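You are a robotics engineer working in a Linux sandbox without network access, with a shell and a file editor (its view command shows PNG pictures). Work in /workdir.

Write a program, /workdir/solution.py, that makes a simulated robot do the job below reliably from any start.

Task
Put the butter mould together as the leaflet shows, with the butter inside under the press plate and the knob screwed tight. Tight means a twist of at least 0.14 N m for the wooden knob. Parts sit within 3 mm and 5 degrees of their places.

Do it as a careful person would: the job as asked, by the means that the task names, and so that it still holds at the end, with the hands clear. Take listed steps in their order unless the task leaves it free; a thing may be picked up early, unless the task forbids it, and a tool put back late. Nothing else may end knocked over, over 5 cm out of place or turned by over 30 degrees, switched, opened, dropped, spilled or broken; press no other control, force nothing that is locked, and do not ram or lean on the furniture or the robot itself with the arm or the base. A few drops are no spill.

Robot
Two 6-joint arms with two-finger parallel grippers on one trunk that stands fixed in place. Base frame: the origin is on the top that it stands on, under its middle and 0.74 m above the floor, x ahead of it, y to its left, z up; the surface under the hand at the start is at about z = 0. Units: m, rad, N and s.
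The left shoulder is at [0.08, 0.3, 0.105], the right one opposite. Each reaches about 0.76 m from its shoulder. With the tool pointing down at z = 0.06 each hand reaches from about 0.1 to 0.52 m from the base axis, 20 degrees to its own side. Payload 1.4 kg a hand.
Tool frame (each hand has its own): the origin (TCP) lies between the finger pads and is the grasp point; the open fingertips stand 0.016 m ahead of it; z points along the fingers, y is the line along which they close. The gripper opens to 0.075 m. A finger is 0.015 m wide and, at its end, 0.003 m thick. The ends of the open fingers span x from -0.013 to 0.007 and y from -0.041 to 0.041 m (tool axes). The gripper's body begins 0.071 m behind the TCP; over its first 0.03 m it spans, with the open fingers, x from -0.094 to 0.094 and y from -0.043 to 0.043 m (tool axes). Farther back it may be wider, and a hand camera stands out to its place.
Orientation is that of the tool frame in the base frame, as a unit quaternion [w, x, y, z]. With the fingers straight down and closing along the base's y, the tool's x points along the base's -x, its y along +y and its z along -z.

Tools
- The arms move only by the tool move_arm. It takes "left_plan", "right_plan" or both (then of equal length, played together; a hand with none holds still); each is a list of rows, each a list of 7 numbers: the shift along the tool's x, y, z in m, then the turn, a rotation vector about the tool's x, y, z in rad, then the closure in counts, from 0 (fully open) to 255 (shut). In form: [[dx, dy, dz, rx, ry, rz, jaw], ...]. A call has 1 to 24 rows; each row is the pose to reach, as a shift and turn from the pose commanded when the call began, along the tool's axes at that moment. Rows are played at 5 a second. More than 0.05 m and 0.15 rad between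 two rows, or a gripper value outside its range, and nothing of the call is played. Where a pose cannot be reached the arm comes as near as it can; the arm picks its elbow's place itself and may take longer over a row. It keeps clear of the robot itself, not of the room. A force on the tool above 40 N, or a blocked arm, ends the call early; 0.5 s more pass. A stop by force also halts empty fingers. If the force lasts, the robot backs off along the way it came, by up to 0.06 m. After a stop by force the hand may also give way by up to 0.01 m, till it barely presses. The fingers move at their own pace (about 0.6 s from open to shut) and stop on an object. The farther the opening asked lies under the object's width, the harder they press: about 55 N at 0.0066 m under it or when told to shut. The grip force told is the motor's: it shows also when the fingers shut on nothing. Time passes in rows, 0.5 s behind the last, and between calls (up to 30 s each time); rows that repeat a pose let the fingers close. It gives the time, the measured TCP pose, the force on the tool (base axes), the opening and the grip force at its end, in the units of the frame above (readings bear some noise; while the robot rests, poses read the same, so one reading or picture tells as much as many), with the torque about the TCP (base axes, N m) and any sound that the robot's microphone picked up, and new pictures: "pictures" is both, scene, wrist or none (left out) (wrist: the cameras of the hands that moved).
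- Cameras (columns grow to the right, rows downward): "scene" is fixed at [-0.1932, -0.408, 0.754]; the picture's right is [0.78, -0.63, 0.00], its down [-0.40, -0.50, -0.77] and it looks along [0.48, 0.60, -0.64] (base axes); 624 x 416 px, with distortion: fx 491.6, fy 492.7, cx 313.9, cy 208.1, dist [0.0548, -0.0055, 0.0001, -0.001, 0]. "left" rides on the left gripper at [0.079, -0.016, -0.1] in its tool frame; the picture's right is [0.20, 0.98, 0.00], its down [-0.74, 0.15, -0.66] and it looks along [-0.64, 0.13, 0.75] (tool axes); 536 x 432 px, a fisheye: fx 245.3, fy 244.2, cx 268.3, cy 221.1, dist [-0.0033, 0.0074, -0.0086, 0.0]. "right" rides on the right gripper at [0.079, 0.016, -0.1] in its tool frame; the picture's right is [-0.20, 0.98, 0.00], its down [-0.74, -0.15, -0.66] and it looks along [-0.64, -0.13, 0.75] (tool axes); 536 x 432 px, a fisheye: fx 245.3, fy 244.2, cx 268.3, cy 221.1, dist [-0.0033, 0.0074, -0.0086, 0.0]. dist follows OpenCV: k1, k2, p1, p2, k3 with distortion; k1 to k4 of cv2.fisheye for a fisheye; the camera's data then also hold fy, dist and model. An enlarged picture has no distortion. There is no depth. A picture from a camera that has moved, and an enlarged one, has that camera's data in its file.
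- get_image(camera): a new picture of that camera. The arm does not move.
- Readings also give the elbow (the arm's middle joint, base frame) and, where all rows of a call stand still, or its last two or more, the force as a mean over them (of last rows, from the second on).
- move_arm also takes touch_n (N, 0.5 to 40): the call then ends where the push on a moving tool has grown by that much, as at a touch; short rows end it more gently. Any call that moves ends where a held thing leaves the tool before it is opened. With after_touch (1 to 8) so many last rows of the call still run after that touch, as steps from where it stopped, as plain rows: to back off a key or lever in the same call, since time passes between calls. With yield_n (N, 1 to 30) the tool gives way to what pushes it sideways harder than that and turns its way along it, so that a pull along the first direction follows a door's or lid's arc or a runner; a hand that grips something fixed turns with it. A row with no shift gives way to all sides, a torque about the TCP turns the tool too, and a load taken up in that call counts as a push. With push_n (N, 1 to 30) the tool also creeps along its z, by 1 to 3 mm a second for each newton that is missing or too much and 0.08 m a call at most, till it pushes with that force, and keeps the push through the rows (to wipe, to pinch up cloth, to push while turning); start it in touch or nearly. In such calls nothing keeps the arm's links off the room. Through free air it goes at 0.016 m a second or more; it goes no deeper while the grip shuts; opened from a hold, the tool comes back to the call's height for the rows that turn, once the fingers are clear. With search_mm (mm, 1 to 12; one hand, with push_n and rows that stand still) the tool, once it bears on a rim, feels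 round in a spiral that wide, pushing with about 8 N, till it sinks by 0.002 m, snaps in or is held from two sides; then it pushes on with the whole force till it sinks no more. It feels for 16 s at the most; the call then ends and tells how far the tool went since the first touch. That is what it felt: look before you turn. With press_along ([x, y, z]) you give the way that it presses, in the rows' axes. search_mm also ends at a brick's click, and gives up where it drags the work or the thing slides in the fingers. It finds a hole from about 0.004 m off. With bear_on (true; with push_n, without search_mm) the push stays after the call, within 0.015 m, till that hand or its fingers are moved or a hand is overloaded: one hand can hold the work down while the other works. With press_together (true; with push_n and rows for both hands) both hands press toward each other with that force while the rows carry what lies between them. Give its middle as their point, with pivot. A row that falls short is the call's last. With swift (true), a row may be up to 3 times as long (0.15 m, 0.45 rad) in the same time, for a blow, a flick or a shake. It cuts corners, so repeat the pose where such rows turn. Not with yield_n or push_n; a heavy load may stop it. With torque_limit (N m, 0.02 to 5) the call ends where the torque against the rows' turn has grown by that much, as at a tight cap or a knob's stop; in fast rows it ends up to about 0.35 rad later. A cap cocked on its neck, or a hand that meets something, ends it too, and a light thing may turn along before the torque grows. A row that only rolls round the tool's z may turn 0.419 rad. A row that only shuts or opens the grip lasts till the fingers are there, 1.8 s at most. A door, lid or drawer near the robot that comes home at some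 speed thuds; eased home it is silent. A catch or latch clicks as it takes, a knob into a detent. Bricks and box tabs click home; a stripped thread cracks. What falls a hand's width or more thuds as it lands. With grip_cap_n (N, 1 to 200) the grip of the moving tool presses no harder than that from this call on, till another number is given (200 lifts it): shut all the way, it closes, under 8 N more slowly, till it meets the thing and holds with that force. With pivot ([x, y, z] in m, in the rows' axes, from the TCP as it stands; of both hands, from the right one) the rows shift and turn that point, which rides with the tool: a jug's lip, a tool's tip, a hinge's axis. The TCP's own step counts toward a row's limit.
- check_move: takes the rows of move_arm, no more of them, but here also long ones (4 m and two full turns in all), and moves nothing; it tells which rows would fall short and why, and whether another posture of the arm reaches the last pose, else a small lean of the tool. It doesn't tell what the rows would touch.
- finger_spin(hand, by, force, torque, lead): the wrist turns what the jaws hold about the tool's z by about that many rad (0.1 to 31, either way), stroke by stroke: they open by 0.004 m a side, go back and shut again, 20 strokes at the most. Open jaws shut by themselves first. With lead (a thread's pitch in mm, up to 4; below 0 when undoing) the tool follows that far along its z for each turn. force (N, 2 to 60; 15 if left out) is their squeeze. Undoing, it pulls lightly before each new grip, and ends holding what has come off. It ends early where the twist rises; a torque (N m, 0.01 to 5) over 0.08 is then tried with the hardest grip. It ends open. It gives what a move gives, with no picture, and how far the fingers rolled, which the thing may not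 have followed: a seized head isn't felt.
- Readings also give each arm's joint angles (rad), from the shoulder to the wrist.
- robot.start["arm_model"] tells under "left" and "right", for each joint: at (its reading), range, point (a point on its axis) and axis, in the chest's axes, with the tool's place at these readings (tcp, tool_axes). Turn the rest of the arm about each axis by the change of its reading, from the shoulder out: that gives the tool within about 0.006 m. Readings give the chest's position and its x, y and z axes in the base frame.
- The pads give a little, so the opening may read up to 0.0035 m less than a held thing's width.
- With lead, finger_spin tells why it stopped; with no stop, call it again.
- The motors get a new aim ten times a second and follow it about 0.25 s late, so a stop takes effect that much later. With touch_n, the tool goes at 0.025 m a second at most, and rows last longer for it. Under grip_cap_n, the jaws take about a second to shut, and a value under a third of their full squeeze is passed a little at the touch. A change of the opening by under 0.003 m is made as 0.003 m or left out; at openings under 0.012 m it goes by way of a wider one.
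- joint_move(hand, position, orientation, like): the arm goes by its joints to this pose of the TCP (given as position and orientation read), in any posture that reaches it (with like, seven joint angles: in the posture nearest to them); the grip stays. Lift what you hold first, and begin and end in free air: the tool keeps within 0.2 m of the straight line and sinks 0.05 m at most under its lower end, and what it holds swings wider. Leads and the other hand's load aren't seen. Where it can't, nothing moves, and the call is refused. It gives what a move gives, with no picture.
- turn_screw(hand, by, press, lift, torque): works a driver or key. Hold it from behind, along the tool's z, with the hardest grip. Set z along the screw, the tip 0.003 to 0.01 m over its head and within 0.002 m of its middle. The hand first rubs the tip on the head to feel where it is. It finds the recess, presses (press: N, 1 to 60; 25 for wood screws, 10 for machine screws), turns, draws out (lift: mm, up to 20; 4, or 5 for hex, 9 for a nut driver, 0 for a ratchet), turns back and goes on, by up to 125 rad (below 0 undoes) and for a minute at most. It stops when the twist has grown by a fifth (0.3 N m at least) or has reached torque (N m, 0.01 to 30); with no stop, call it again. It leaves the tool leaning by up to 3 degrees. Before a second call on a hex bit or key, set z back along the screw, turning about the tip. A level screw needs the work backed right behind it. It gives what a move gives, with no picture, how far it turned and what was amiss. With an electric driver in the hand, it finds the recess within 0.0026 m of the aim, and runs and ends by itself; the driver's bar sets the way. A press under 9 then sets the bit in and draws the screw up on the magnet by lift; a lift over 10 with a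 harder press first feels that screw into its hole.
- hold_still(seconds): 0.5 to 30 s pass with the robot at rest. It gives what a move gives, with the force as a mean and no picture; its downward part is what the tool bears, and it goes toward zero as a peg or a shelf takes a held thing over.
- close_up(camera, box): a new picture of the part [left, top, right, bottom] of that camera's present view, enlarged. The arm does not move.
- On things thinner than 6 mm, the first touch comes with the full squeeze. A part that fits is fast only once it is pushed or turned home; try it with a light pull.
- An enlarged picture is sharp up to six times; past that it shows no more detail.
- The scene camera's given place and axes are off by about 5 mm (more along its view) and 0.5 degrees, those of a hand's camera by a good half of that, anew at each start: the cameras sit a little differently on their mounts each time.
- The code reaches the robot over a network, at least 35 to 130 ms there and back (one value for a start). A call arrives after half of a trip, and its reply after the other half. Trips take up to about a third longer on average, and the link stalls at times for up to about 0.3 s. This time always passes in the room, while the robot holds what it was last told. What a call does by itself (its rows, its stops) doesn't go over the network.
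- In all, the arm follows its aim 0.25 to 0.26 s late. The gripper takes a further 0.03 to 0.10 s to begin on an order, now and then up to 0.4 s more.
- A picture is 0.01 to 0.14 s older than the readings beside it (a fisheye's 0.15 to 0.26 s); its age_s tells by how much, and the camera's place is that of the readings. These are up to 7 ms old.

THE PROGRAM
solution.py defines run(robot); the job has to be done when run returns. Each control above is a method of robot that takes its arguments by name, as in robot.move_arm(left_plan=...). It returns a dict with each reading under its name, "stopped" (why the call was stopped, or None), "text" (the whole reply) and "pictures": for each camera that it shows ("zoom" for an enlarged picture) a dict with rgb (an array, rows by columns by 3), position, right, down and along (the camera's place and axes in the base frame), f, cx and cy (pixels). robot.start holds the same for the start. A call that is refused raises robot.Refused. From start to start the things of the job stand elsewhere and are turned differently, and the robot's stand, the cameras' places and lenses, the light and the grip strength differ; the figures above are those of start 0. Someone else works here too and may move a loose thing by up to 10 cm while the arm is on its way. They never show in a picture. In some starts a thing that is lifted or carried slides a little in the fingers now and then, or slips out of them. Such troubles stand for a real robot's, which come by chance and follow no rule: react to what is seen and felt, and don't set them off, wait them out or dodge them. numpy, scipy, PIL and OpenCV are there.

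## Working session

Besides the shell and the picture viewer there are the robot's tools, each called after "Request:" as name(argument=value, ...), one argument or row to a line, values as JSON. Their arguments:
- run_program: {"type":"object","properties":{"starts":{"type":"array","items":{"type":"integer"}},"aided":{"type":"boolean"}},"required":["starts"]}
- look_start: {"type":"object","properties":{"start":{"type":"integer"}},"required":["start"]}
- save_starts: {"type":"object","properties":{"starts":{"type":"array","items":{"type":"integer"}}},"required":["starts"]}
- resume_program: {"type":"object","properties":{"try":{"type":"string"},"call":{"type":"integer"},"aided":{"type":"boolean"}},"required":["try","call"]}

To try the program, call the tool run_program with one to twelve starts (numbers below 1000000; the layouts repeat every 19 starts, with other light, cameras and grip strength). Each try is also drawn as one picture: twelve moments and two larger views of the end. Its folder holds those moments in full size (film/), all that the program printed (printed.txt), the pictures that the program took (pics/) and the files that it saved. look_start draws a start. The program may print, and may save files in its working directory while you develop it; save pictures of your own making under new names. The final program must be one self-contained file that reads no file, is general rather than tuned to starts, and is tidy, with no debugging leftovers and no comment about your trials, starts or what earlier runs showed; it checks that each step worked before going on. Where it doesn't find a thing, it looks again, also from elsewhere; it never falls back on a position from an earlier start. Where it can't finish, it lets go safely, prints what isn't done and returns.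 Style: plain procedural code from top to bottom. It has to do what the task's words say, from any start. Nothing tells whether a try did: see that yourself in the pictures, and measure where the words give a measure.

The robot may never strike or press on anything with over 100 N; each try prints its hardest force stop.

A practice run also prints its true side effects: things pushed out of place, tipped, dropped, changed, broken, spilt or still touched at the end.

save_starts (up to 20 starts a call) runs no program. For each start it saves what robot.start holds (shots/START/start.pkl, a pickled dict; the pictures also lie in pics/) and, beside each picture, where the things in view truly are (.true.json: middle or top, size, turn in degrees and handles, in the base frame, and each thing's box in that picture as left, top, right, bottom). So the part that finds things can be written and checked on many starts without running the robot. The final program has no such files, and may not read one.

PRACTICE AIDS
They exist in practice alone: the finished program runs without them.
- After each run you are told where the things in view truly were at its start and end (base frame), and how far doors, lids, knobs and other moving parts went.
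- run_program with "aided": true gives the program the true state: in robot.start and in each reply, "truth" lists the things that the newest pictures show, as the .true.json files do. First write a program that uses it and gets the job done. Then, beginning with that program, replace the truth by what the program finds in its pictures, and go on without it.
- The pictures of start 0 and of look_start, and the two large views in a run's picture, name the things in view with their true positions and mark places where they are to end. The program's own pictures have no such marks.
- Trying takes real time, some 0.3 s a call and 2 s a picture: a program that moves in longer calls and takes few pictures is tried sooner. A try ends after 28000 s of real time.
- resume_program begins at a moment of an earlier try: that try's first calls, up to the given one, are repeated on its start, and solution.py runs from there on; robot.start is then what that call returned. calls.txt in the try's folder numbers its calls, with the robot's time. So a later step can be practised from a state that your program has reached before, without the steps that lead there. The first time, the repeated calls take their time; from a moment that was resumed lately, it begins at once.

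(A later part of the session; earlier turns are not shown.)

```bash
cd /workdir && ls && ls src dev && wc -l src/* && cat src/g_task.py
```

```text
build.py
dev
ed.py
mont.py
pics
runs
shots
solution.py
src
src_ctx3
src_ctx9
start0
tr.py
dev:
__pycache__
b7.txt
cal0.pkl
cal1.pkl
cal2.pkl
cal3.pkl
cal4.pkl
cal5.pkl
cal6.pkl
cal7.pkl
cal8.pkl
cal9.pkl
chaos.txt
colours.pkl
f0.txt
f1.txt
fit17.pkl
fit7.pkl
fit8.pkl
k0.py
kin.pkl
lay.py
lint.py
mont.py
nudge0.pkl
nudge1.pkl
o1.txt
o2.txt
pres0.pkl
pres1.pkl
resume.txt
self.npy
slide0.pkl
slide1.pkl
sol.py
sum.sh
t1.py
t10.py
t11.py
t12.py
t13.py
t14.py
t15.py
t16.py
t17.py
t2.py
t3.py
t4.py
t5.py
t6.py
t7.py
t8.py
t9.py
t_a.py
t_b.py
t_b4.py
t_b7.py
t_butter.py
t_disc.py
t_flip.py
t_fric.py
t_insp.py
t_meet.py
t_mem.py
t_nudge.py
t_phase.py
t_pick.py
t_plan36.py
t_pres.py
t_pres2.py
t_rad.py
t_rad2.py
t_rad3.py
t_reach.py
t_seek.py
t_self.py
t_self2.py
t_self3.py
t_show.py
t_slide.py
t_survey.py
t_survey2.py
t_worn.py
v0.py
v1.py
v2.py
x_a.py
x_b4.py
x_b5.py
x_b6.py
x_b7.py
x_butter.py
x_butter2.py
x_butter3.py
x_chaos.py
x_collect.py
x_fric.py
x_knob.py
x_knob2.py
x_knob3.py
x_resume.py
x_self.py
x_side.py
x_stall.py
x_stats.py
x_trials.py

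src:
a_shapes.py
b_vision.py
c_arm.py
d_plan.py
e_move.py
f_survey.py
g_task.py
z_debug.py
  257 src/a_shapes.py
  297 src/b_vision.py
   97 src/c_arm.py
  366 src/d_plan.py
  146 src/e_move.py
  339 src/f_survey.py
  395 src/g_task.py
   71 src/z_debug.py
 1968 total


# ---------------------------------------------------------------- picking up

def in_plane(T):
    """The share of a small step in the tool frame that a part can make between the fingers."""
    return from_step(to_step(T) * (1, 0, 1, 0, 1, 0))


def squeeze(world, arm, part, grasp):
    """Shuts the fingers on a part, on the butter only as far as it takes to carry it; tells whether they hold it."""
    if part.kind != 'butter':
        set_fingers(world, arm, 0, grip_cap_n=200)
        print('  width', arm.width, arm.force)  #dbg
        return abs(arm.width - grasp.width + 0.001) < 0.0035
    for depth in (0.0032, 0.0047, 0.0062):
        set_fingers(world, arm, grasp.width - depth)
        print('  width', arm.width, arm.force)  #dbg
        if arm.force > 3:
            return True
        set_fingers(world, arm, grasp.opening)
    return False


def take(world, arm, part, grasp):
    """Brings the open fingers round a part by sight, and shuts them on it."""
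    arm.opening = grasp.opening
    hover, goal = grasp.skew @ grasp.hover, grasp.skew @ grasp.pose
    settle(world, arm, way_to(arm, part.pose @ hover))
    for attempt in range(3):
        view = close_view(world, arm, part)
        if not attempt:
            check_ends(world, view, part.on if part.on and part.on is not world.mould else part)
        if part.on:
            refit(world, view, part.on)
        if not refit(world, view, part):
            raise lose(part)
        if not part.checked and turned_otherwise(world, view, part):
            raise Trouble(f'the {part.kind} lies another way round')
        if np.linalg.norm((part.pose @ hover - hand_pose(arm))[:3, 3]) < 0.004:
            break
        settle(world, arm, part.pose @ hover, 0.008)
    way = sweep(part.pose @ grasp.skew, grasp)
    feel(world, arm, way)
    if refit(world, close_view(world, arm, part), part):
        _, aside, ahead = (inv(hand_pose(arm)) @ part.pose @ goal)[:3, 3]
        print('  short', mmdeg(inv(hand_pose(arm)) @ part.pose @ goal), end='')  #dbg
        if abs(aside) > 0.0015 or ahead > 0.002:
            feel(world, arm, part.pose @ goal)
        print('  then', mmdeg(inv(hand_pose(arm)) @ part.pose @ goal), 'skew %.1f' % np.linalg.norm(to_step(grasp.skew)[3:]))  #dbg
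        grip = in_plane(inv(hand_pose(arm)) @ part.pose @ grasp.pose) @ inv(grasp.pose)
        if squeeze(world, arm, part, grasp):
            arm.holds, arm.grasp, arm.grip = part, grasp, grip
            part.on = part.floor = None
            return
        set_fingers(world, arm, grasp.opening)
    feel(world, arm, way[::-1])
    raise lose(part)


def see_load(world, arm):
    """Measures how the part sits in the hand, where it may have slid; gives the view."""
    part = arm.holds
    view = look(world, arm)
    hand = hand_pose(arm)
    guess = hand @ in_plane(arm.grip @ arm.grasp.pose) @ inv(arm.grasp.pose)
    points = moved(guess, part.shape['point'])
    reach = moved(arm.grip, part.shape['point'])[:, 0]
    enlarge(world, view, points[reach > reach.max() - 0.02])
    enlarge(world, view, points[reach > 0], 220)
    across = abs(arm.grip[1, :3]) > 0.7
    doubt = spread(np.where(across, 0.5, 3), np.where(across, 3, 0.3))
    keep('load', view, part.kind, guess, standing(world, part))  #dbg
    slides = [np.zeros(6)] + [spread((x, 0, z), (0, tilt, 0)) for x, z, tilt in
                              ((8, 0, 0), (-8, 0, 0), (0, 8, 0), (0, 0, 8), (0, 0, -8))]
    fits = [fit(view, part.shape, hand @ from_step(slide) @ inv(hand) @ guess, doubt, standing(world, part)) for slide in slides]
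    found = fits[np.argmax([found['match'] + weakest(found) + 0.1 * (k == 0) for k, found in enumerate(fits)])]
    print('  load %.2f' % found['match'], '' if found is fits[0] else 'SLID(%.2f)' % fits[0]['match'], mmdeg(inv(hand) @ found['pose'] @ arm.grasp.pose), end='')  #dbg
    relocate(world, part, found['pose'])
    return view


def unclench(world, arm):
    """Opens fingers that a broken-off step has left shut on something that is not to be carried."""
    if not arm.holds and arm.force > 1.2:
        set_fingers(world, arm, min(OPEN, arm.width + 0.01))


def let_go(world, arm, room=0.014):
    """Opens the fingers by this much and draws them off the part."""
    arm.holds = None
    set_fingers(world, arm, min(OPEN, arm.width + room))
    away = (hand_pose(arm) @ inv(arm.grasp.pose))[:3, :3] @ (arm.grasp.hover - arm.grasp.pose)[:3, 3]
    feel(world, arm, [lifted(arm, shift(*share * away) @ hand_pose(arm), 0) for share in np.linspace(0.15, 1.1, 7)])


def hand_over(world, plan):
    """Holds the part out, and lets the other hand take it from the top."""
    giver, part = plan.arm, plan.arm.holds
    follow(world, giver, way_to(giver, plan.meeting @ inv(giver.grip)))
    see_load(world, giver)
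    settle(world, giver, plan.meeting @ inv(giver.grip), 0.008)
    take(world, partner(world, giver), part, plan.second)
    let_go(world, giver, 0.02)
    rest(world, giver)


# ---------------------------------------------------------------- putting down

def see_work(world, arm, place):
    """Measures the held part and the mould in one view; gives the part's pose against its place."""
    view = see_load(world, arm)
    if not refit(world, view, world.mould):
        raise lose(world.mould)
    off = inv(world.mould.pose @ place) @ arm.holds.pose
    print(' off', mmdeg(off), true_height(world, arm.holds, place))  #dbg
    keep('work', view, arm.holds.kind, world.mould.shape, world.mould.pose, place, arm.holds.pose, world.robot.truth)  #dbg
    snap(view, [(arm.holds.shape, arm.holds.pose), (world.mould.shape, world.mould.pose)], 'work_' + arm.holds.kind)  #dbg
    return off


def line_up(world, arm, place, start):
    """Brings the held part to the start of its way in, by sight."""
    corners = arm.holds.shape['corners']
    for _ in range(3):
        goal = within_reach(world, arm, place, start)[0]
        settle(world, arm, world.mould.pose @ place @ goal @ inv(arm.grip), 0.005)
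        if abs(moved(see_work(world, arm, place), corners) - moved(goal, corners)).max() < 0.004:
            return


def ease(world, arm, place, poses):
    """Takes the held part through poses against its place."""
    feel(world, arm, world.mould.pose @ place @ within_reach(world, arm, place, poses) @ inv(arm.grip))


def proud(part, off):
    """How high (mm) the highest corner of a part stands over its place."""
    corners = part.shape['corners']
    return (moved(off, corners) - corners)[:, 2].max() / MM


def sinking(top, bottom):
    """The poses, row by row, of a part that is lowered in its guides with a slight shake."""
    rows = np.arange(1, 19)
    return flat(0.7 * MM * np.sin(rows * np.pi / 2), MM * np.sin(rows * np.pi / 3), np.interp(rows, (0, 15), (top, bottom)), 0)


def insert(world, arm, place):
    """Feels the held part into its place, and lets go of it."""
    part = arm.holds
    _, found_way, bottom, _ = HEIGHTS[part.kind]
    way = entry(part, arm.grasp.pose)
    over = within_reach(world, arm, place, shift(z=0.005) @ way[0])[0]
    follow(world, arm, way_to(arm, world.mould.pose @ place @ over @ inv(arm.grip)))
    see_work(world, arm, place)
    for aside in (0, 0, 1, -1, 1.5, -1.5):
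        line_up(world, arm, place, way[0])
        ease(world, arm, place, shift(y=aside * MM) @ way)
        off = see_work(world, arm, place)
        print('TRIAL', part.kind, proud(part, off) < found_way, '%.1f' % proud(part, off), mmdeg(off), true_height(world, part, place))  #dbg
        if proud(part, off) < found_way:
            if way[-1, 2, 3] > (bottom + 1) * MM:
                ease(world, arm, place, sinking(way[-1, 2, 3], bottom * MM))
            let_go(world, arm, 0.006 if part.kind == 'clamp' else 0.01)
            part.pose, part.on = shift(z=0.008 * (part.kind == 'knob')) @ world.mould.pose @ place, world.mould
            return
        follow(world, arm, lifted(arm, hand_pose(arm), max(way[0, 2, 3] + 0.002 - off[2, 3], 0)), 0.005)
    raise Trouble(f'the {part.kind} does not go into its place')


def set_down(world, arm):
    """Stands the held part on a free spot, or lays it there if it is not held for that."""
    part, grasp = arm.holds, arm.grasp
    rest(world, partner(world, arm))
    held_side_up = max(QUARTER_TURNS, key=lambda R: R[2] @ (grasp.hover - grasp.pose)[:, 3])
    for lying in (np.eye(4), levelled(part, held_side_up, 0)):
        spots, onward = free_spots(world, part, lying)
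        index = cheapest(effort(world, spots, [grasp])[HANDS.index(arm.hand), 0] + onward,
                         lambda k: has_room(world, part, spots[k], grasp, grasp.opening))
        if index:
            spot = spots[index]
            follow(world, arm, way_to(arm, shift(z=0.02) @ spot @ inv(arm.grip)))
            see_load(world, arm)
            settle(world, arm, shift(z=0.012) @ spot @ inv(arm.grip), 0.005)
            feel(world, arm, straight(shift(z=0.012), shift(z=-0.004), 9) @ spot @ inv(arm.grip))
            let_go(world, arm)
            part.pose, part.floor, part.checked = righted(part, levelled(part, spot, 0)), 0.0, False
            print('\nSET DOWN', part.kind, spot[:3, 3] * 1e3, true_near(world, part, spot))  #dbg
            return
    raise Trouble(f'there is no room to set the {part.kind} down')


def lower_till_touch(world, arm):
    """Lowers the held part till it bears on what lies under it."""
    height = moved(arm.holds.pose, arm.holds.shape['corners'])[:, 2].min()
    way = straight(hand_pose(arm), shift(z=-height) @ hand_pose(arm), 20)
    play(world, arm, paced(arm, readings_at(arm, way), 0.005), touch_n=10)


def bring(world, part):
    """Takes a part to one of its places, or else into the hand that is to stand it up elsewhere."""
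    plan = plan_move(world, part, [0]) or plan_move(world, part, [0.2, -0.2]) or plan_move(world, part, [0.4, -0.4])
    if not plan:
        part.lost = True
        raise Trouble(f'neither hand can get at the {part.kind}')
    arm = plan.arm
    print('pick', part.kind, arm.hand, 'pitch %.1f' % np.arccos(-.9999 * (part.pose @ plan.grasp.pose)[2, 2]), 'width', plan.grasp.width, 'handover' if plan.second else 'relay' if plan.place is None else '')  #dbg
    rest(world, partner(world, arm))
    take(world, arm, part, plan.grasp)
    follow(world, arm, lifted(arm, hand_pose(arm), 0.02), 0.005)
    if plan.second:
        hand_over(world, plan)
    if plan.place is not None:
        insert(world, arm, plan.place)


def inspect(world, arm, part, place):
    """Measures a part that lies at its place; gives its pose against that place."""
    view = close_view(world, arm, part)
    enlarge(world, view, part.pose[:3, 3], 250)
    part.on, part.floor = world.mould, None
    if not refit(world, view, world.mould):
        raise lose(world.mould)
    loose = part.kind in ('side', 'knob')
    doubt = spread((2, 1.5, 3), (1, 2, 0.7)) if loose else spread((0.1, 1, 3), (0.3, 0.3, 0.7))
    guess = part.pose if loose else shift(z=(part.pose - world.mould.pose @ place)[2, 3]) @ world.mould.pose @ place
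    found = fit(view, part.shape, guess, doubt, standing(world, part))
    off = inv(world.mould.pose @ place) @ found['pose']
    print('\nINSPECT', part.kind, '%.2f' % found['match'], found['count'], '%.1f' % proud(part, off), mmdeg(off), true_height(world, part, place))  #dbg
    keep('insp', view, part.kind, world.mould.shape, world.mould.pose, place, part.pose, world.robot.truth)  #dbg
    snap(view, [(part.shape, found['pose']), (world.mould.shape, world.mould.pose)], 'insp_' + part.kind)  #dbg
    if found['match'] < SEEN:
        raise lose(part)
    part.pose = found['pose']
    if part.kind == 'side' and turned_otherwise(world, view, part):
        raise Trouble('the side stands the wrong way round')
    return off


# ---------------------------------------------------------------- screwing the knob on

PITCH = 0.00125
TWIST = 0.3  # N m: well over what counts as tight, and well under what turns the mould on the table
STEP = 0.13


def longest_stroke(world, knob):
    """The arm, and the hand's poses against the knob, that turn it clockwise by the most at a time."""
    best = (0, None, None)
    grasps = [grasp for grasp in usual_grasps(knob) if grasp.pose[1, 1] > 0.999]
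    for arm, grasp in itertools.product(world.arms, grasps):
        poses = turn(2, -np.arange(0, 4 * np.pi, STEP)) @ grasp.pose
        room = slack(arm, flat(*knob.pose[:2, 3], world.mould.pose[2, 3] + 0.102, 0) @ poses)
        for fine, rows in itertools.groupby(range(len(poses)), (room > 0.05).item):
            rows = list(rows)[:25]
            worth = fine * len(rows) * (1 - 0.5 * np.arccos(-grasp.pose[2, 2]))
            if worth > best[0]:
                best = (worth, arm, poses[rows])
    if best[0] < 4:
        raise Trouble('neither hand can turn the knob')
    return best[1:]


def screw(world, knob, place):
    """Turns the knob down its stud, stroke by stroke, till it is tight."""
    arm, stroke = longest_stroke(world, knob)
    print('stroke', arm.hand, len(stroke), np.arccos(-stroke[0, 2, 2]))  #dbg
    rest(world, partner(world, arm))
    arm.opening = 0.05
    at, stops = len(stroke) // 2, 0
    settle(world, arm, way_to(arm, lifted(arm, flat(*knob.pose[:3, 3], 0) @ stroke[at], 0.04)))
    height = inspect(world, arm, knob, place)[2, 3]
    seat = flat(*knob.pose[:2, 3], (world.mould.pose @ place)[2, 3], 0)
    follow(world, arm, shift(z=height) @ seat @ stroke[at], 0.008)
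    for _ in range(round(110 / (STEP * len(stroke)))):
        poses = shift(z=height) @ seat @ stroke
        follow(world, arm, poses[at::-1])
        set_fingers(world, arm, 0, grip_cap_n=35)
        if abs(arm.width - 0.031) > 0.005:
            set_fingers(world, arm, 0.05)
            break
        if stops:
            poses = np.vstack([between(arm, a, b, 0.045) for a, b in zip(poses[:6], poses[1:])])
        reply = play(world, arm, forward(arm, readings_at(arm, shift(z=-0.002) @ poses[1:])), torque_limit=TWIST)
        at = np.argmin(abs(joints_at(arm, seat @ stroke)[:, 5] - arm.joints[5]))
        set_fingers(world, arm, 0.05)
        height = max(0, height - at * STEP / (2 * np.pi) * PITCH)
        stops = stops + 1 if 'torque' in (reply['stopped'] or '') else 0
        print('  turned', at, stops, '%.1f' % (height / MM), reply[arm.hand + '_ft_torque'])  #dbg
        if stops == 2:
            break
    follow(world, arm, [lifted(arm, hand_pose(arm), rise) for rise in (0.015, 0.03, 0.04)], 0.006)
    knob.pose = shift(z=height) @ seat
    if proud(knob, inspect(world, arm, knob, place)) > 3 or stops < 2:
        raise Trouble('the knob is not tight')


# ---------------------------------------------------------------- the job

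def accept(world, part):
    """If a part lies at one of its places, checks it from near, and makes it a piece of the mould if it is home."""
    places, corners = turns_of(world, part.kind), part.shape['corners']
    gaps = np.linalg.norm(moved(world.mould.pose @ places, corners) - moved(part.pose, corners), axis=-1).max(1)
    if gaps.min() > 0.015 or part.kind == 'clamp' and not part.on:
        return False
    place = places[gaps.argmin()]
    arm = min(world.arms, key=lambda arm: np.linalg.norm((hand_pose(arm) - part.pose)[:3, 3]))
    if np.linalg.norm((hand_pose(arm) - part.pose)[:2, 3]) > 0.03 or not part.on:
        grasps = usual_grasps(part)
        costs = effort(world, world.mould.pose @ place, [SimpleNamespace(pose=g.pose, hover=g.pose) for g in grasps])
        a, g, _ = np.unravel_index(costs.argmin(), costs.shape)
        arm = world.arms[a]
        rest(world, partner(world, arm))
        follow(world, arm, way_to(arm, lifted(arm, part.pose @ grasps[g].pose, CARRY + 0.01, hand_points(arm.width))))
    off = inspect(world, arm, part, place)
    if proud(part, off) > HEIGHTS[part.kind][3] or np.hypot(*off[:2, 3]) > 0.012:
        return False
    if part.kind == 'knob':
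        screw(world, part, place)
    if part.kind == 'plate':
        world.places['knob'] = [shift(*(place @ off)[:2, 3]) @ PLACES['knob'][0]]
    world.things = [thing for thing in world.things if thing is not part]
    world.places[part.kind] = [T for T in world.places[part.kind] if np.linalg.norm((T - place)[:3, 3]) > 0.01]
    world.mould.shape = combined([(world.mould.shape, np.eye(4)), (part.shape, place @ shift(*off[:2, 3]))])
    return True


def next_step(world, kind):
    """Does the next thing that it takes to get a part of this kind into the mould."""
    part = next(thing for thing in world.things if thing.kind == kind)
    holders = [arm for arm in world.arms if arm.holds]
    for arm in world.arms:
        unclench(world, arm)
    if world.mould.lost:
        seek(world, world.mould)
    elif holders:
        set_down(world, holders[0])
    elif part.lost:
        seek(world, part)
    elif not accept(world, part):
        bring(world, part)


def went_well(step, world, *arguments):
    """Carries out a step; tells whether it went through."""
    try:
        step(world, *arguments)
    except (Trouble, world.robot.Refused, np.linalg.LinAlgError) as trouble:
        print(f'Trouble: {trouble}.')
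        world.troubles += 1
        checkpoint(world, 'trouble%d' % world.robot.n, quiet=True) if hasattr(world.robot, 'n') else 0  #dbg
        return False
    return True


def assemble(world):
    """Puts the parts in, in the leaflet's order; gives up on a part after too many tries."""
    for kind in PLACES:
        for left in range(len(world.places[kind]), 0, -1):
            world.troubles = 0
            checkpoint(world, kind + str(left), quiet=True)  #dbg
            for step in itertools.count():
                if len(world.places[kind]) < left:
                    break
                if world.troubles > LIMIT[0]: raise Trouble('limit')  #dbg
                if world.troubles > 10 or step > 30:
                    raise Trouble(f'the {kind} could not be put in')
                went_well(next_step, world, kind)


def stand_down(world):
    """Leaves both hands empty and out of the way."""
    for arm in world.arms:
        for step in (set_down, set_down, lower_till_touch, let_go):
            if arm.holds:
                went_well(step, world, arm)
        went_well(unclench, world, arm)
        went_well(rest, world, arm)


def make_world(robot):
    return SimpleNamespace(robot=robot, arms=[make_arm(robot.start, hand) for hand in HANDS], things=[],
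                           places=dict(PLACES), troubles=0)


def run(robot):
    robot = Counted(robot)  #dbg
    world = make_world(robot)
    if went_well(survey, world) or went_well(survey, world):
        take_stock(world)
        went_well(assemble, world)
    stand_down(world)
    undone = [f'{kind} ({len(places)})' for kind, places in world.places.items() if places]
    print('Not done: ' + ', '.join(undone) if undone else 'The mould is together and the knob is tight.')
```

```bash
cd /workdir && cat src/e_move.py && cat dev/x_b7.py && cat dev/x_stats.py && cat build.py && cat dev/sum.sh
```

```text
# ---------------------------------------------------------------- moving and looking

FRICTION = 0.22 * DEG  # by about this much a moving joint trails its command


def note(world, reply):
    """Takes over the readings of a reply, and notices a part that has slipped out."""
    for arm in world.arms:
        arm.joints = backward(arm, read_pose(reply, arm.hand))
        arm.width, arm.force = reply[arm.hand + '_width'], reply[arm.hand + '_finger_force']
    for arm in world.arms:
        part = arm.holds
        if part:
            part.pose = hand_pose(arm) @ arm.grip
        if part and (arm.width < arm.grasp.width - 0.008 or arm.force < 1.2):
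            arm.holds, arm.opening, part.lost = None, OPEN, True
            raise Trouble(f'the {part.kind} slipped out of the fingers')


def play(world, arm, aims, **options):
    """Plays rows of tool poses, as the readings have them; arm.aim keeps the one that was last commanded."""
    jaw = round(255 * (1 - arm.opening / OPEN))
    for _ in range(len(aims) // 24 + 4):
        chunk = aims[:24]
        rows = [[*map(float, to_step(T)), jaw] for T in inv(arm.aim) @ chunk]
        reply = world.robot.move_arm(**{arm.hand + '_plan': rows}, **options)
        stopped = reply['stopped'] or ''
        shortfall = np.linalg.norm((read_pose(reply, arm.hand) - chunk[-1])[:3, 3])
        if 'out of reach' in reply['text']: print('REACH %.1f' % (shortfall / MM), [l for l in reply['text'].splitlines() if 'out of reach' in l])  #dbg
        if not stopped and 'meet the robot' in reply['text'] and shortfall > 0.006:
            arm.barred, stopped = np.vstack([arm.barred, backward(arm, chunk[-1])]), 'the arm would meet the robot'
        arm.aim = read_pose(reply, arm.hand) if stopped else chunk[-1]
        note(world, reply)
        if 'left the tool' in stopped:
            # Soft butter that gives between the fingers passes for lost; note has checked that it is there.
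            aims = aims[np.linalg.norm(chunk - arm.aim, axis=(1, 2)).argmin():]
        elif stopped and 'torque_limit' not in options:
            break
        elif stopped or len(aims) <= 24:
            return reply
        else:
            aims = aims[24:]
    raise Trouble('a move was stopped: ' + stopped)


def readings_at(arm, poses):
    """The joint readings at hand poses."""
    joints = joints_at(arm, np.reshape(poses, (-1, 4, 4)))
    allowed = np.clip(joints, *arm.limits.T)
    if not (abs(joints - allowed) < 0.08).all():
        raise Trouble('the way is out of reach')
    return allowed


def paced(arm, joints, stride):
    """Rows that follow a path of joint readings, at most stride and 0.14 rad apart."""
    rows, aims = [arm.aim], forward(arm, joints)
    while len(aims):
        ahead = np.array([to_step(T) for T in inv(rows[-1]) @ aims])
        sizes = np.maximum(np.linalg.norm(ahead[:, :3], axis=1) / stride, np.linalg.norm(ahead[:, 3:], axis=1) / 0.14)
        within = np.argmax(np.r_[sizes, 2] > 1)
        rows.append(aims[within - 1] if within else rows[-1] @ from_step(ahead[0] / np.ceil(sizes[0])))
        aims = aims[within:]
    return np.array(rows[1:] + rows[-1:])


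def follow(world, arm, poses, stride=0.035):
    """Moves the hand to a pose in free air, or along a path."""
    play(world, arm, paced(arm, readings_at(arm, poses), stride))


def settle(world, arm, poses, stride=0.035):
    """As follow, but a fading shake frees the joints of their friction, so that the sag that is left can be taken out."""
    joints = readings_at(arm, poses)
    shake = np.outer(np.linspace(0.8, 0, 11) * (-1) ** np.arange(11) * DEG, (1, 1, -1, 1, 1, 1))
    reply = play(world, arm, np.vstack([paced(arm, joints, stride), forward(arm, joints[-1] + shake)]))
    arm.aim = read_pose(reply, arm.hand)


def feel(world, arm, poses):
    """Plays hand poses that lie close together, one a row, with each joint's command ahead by its friction."""
    joints = readings_at(arm, poses)
    lead = FRICTION * np.tanh(np.diff(joints, axis=0, prepend=[arm.joints]) / (0.1 * DEG))
    play(world, arm, np.vstack([paced(arm, joints[:1] + lead[:1], 0.01)[:-1], forward(arm, joints + lead)]))


def set_fingers(world, arm, opening, **options):
    arm.opening = opening
    return play(world, arm, np.array([arm.aim] * 2), **options)


def way_to(arm, T):
    """Poses that bring the hand, with its load, to T by way of the carrying height."""
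    points = hand_points(max(arm.width, arm.opening))
    if arm.holds:
        points = np.vstack([points, moved(arm.grip, arm.holds.shape['corners'])])
    return route(arm, hand_pose(arm), T, points)


def rest(world, arm):
    """Takes an arm out of the way."""
    T = station(arm, *REST)
    if np.linalg.norm((hand_pose(arm) - T)[:3, 3]) > 0.03:
        follow(world, arm, way_to(arm, T))


def partner(world, arm):
    return next(other for other in world.arms if other is not arm)


def look(world, arm):
    """A view from the hand's camera."""
    picture = world.robot.get_image(camera=arm.hand)['pictures'][arm.hand]
    arm.joints = backward(arm, camera_pose(picture) @ inv(arm.given_mount))
    other = partner(world, arm)
    return posed({'pictures': [picture], 'arm': arm, 'joints': arm.joints,
                  'screens': [(hand_shape(arm.width), None), (whole_hand(other.width), hand_pose(other))]})


def posed(view):
    """Sets a view's camera and hand where the arm's present calibration puts them."""
    hand = hand_at(view['arm'], view['joints'])
    view['camera'] = hand @ view['arm'].mount
    view['screens'][0] = view['screens'][0][0], hand
    return view


def enlarge(world, view, points, least=130):
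    """Adds to the view an enlarged picture of what lies round some points."""
    whole = view['pictures'][0]
    pixels = project(whole, moved(inv(view['camera']), np.reshape(points, (-1, 3))))
    pixels = pixels[in_picture(whole, pixels)]
    if len(pixels):
        middle = (pixels.min(0) + pixels.max(0)) / 2
        half = np.clip(np.ptp(pixels, axis=0).max() + 12, least, 300) / 2
        corner = np.clip(middle - half, 0, np.array(whole['rgb'].shape[1::-1]) - 2 * half)
        box = [int(v) for v in (*corner, *(corner + 2 * half))]
        view['pictures'].append(world.robot.close_up(camera=view['arm'].hand, box=box)['pictures']['zoom'])


def close_view(world, arm, thing):
    view = look(world, arm)
    enlarge(world, view, moved(thing.pose, thing.shape['point']))
    return view
def run(robot):
    H,*modes=open('/workdir/dev/b7.txt').read().split()
    aim=[read_pose(robot.start,H)];home=aim[0];T=[robot.start['clock']];log=[]
    W=lambda j:75*(1-j/255);J=lambda w:round(255*(1-w/75))
    def mv(rows,jaws,**k):
        r=robot.move_arm(**{H+'_plan':[[*map(float,to_step(inv(aim[0])@X)),int(jaw)] for X,jaw in zip(rows,jaws)]},**k)
        aim[0]=read_pose(r,H) if r['stopped'] else rows[-1]
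        log.append((W(jaws[0]),r[H+'_width']*1e3,r[H+'_finger_force'],r['clock']-T[0],len(rows),bool(r['stopped'])));T[0]=r['clock']
        return r
    rng=np.random.default_rng(int(time.time()));w0=49.5
    for k,mode in enumerate(m[0] for m in modes for _ in range(int(m[1:]))):
        o=mv([home]*2,[J(min(75,w0+rng.uniform(8,22)))]*2)[H+'_width']*1e3
        if mode in 'AB': j=J(w0-2.2+rng.uniform(-.5,.5))
        else:
            n=np.round(o-(w0-2.3));j=J(o-n+.32)
        wide=j-3*(mode in 'ABD')
        mv([home]*(1 if mode=='B' else 2),[j,wide])
        r=mv([shift(z=z*(k%4==0))@home for z in (.004,.008,.004,0,0)],[wide]*5)
        w,f=r[H+'_width']*1e3,r[H+'_finger_force']
        w0=.7*w0+.3*(w+min(f,6)/3.1+max(f-6,0)/5) if f>2 else w+f/3 if f>.7 else w-1.5
        if w0<30: break
    np.save('log.npy',np.array(log));mv([home]*2,[J(62)]*2)
real_run=run
@logged
def run(robot):
    KEEP[0]=True;LIMIT[0]=5
    real_run(robot)
    print(open('full.txt').read().splitlines()[-1],file=sys.__stdout__)
import sys,glob,re
final='--final' in sys.argv
extra=[a for a in sys.argv[1:] if a.endswith('.py')]
src=''.join(open(f).read() for f in sorted(glob.glob('/workdir/src/[a-y]_*.py')))
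if final:
    src=''.join(l for l in src.splitlines(True) if not l.rstrip().endswith('#dbg'))
else:
    src+=open('/workdir/src/z_debug.py').read()
for f in extra: src+='\n\n'+open(f).read()
open('/workdir/dev/sol.py' if '--lib' in sys.argv else '/workdir/solution.py','w').write(src)
#!/bin/bash
# anomalies of runs
for d in /workdir/runs/$1*; do echo "== $(basename $d)"; grep -a 'Trouble\|CHAOS\|relay\|False\|NUDG\|SEEK\|FAIL\|stopped in\|thud\|Error\|handover\|Not done' $d/full.txt | grep -av 'torque grew' | cut -c1-${2:-170}; done
```

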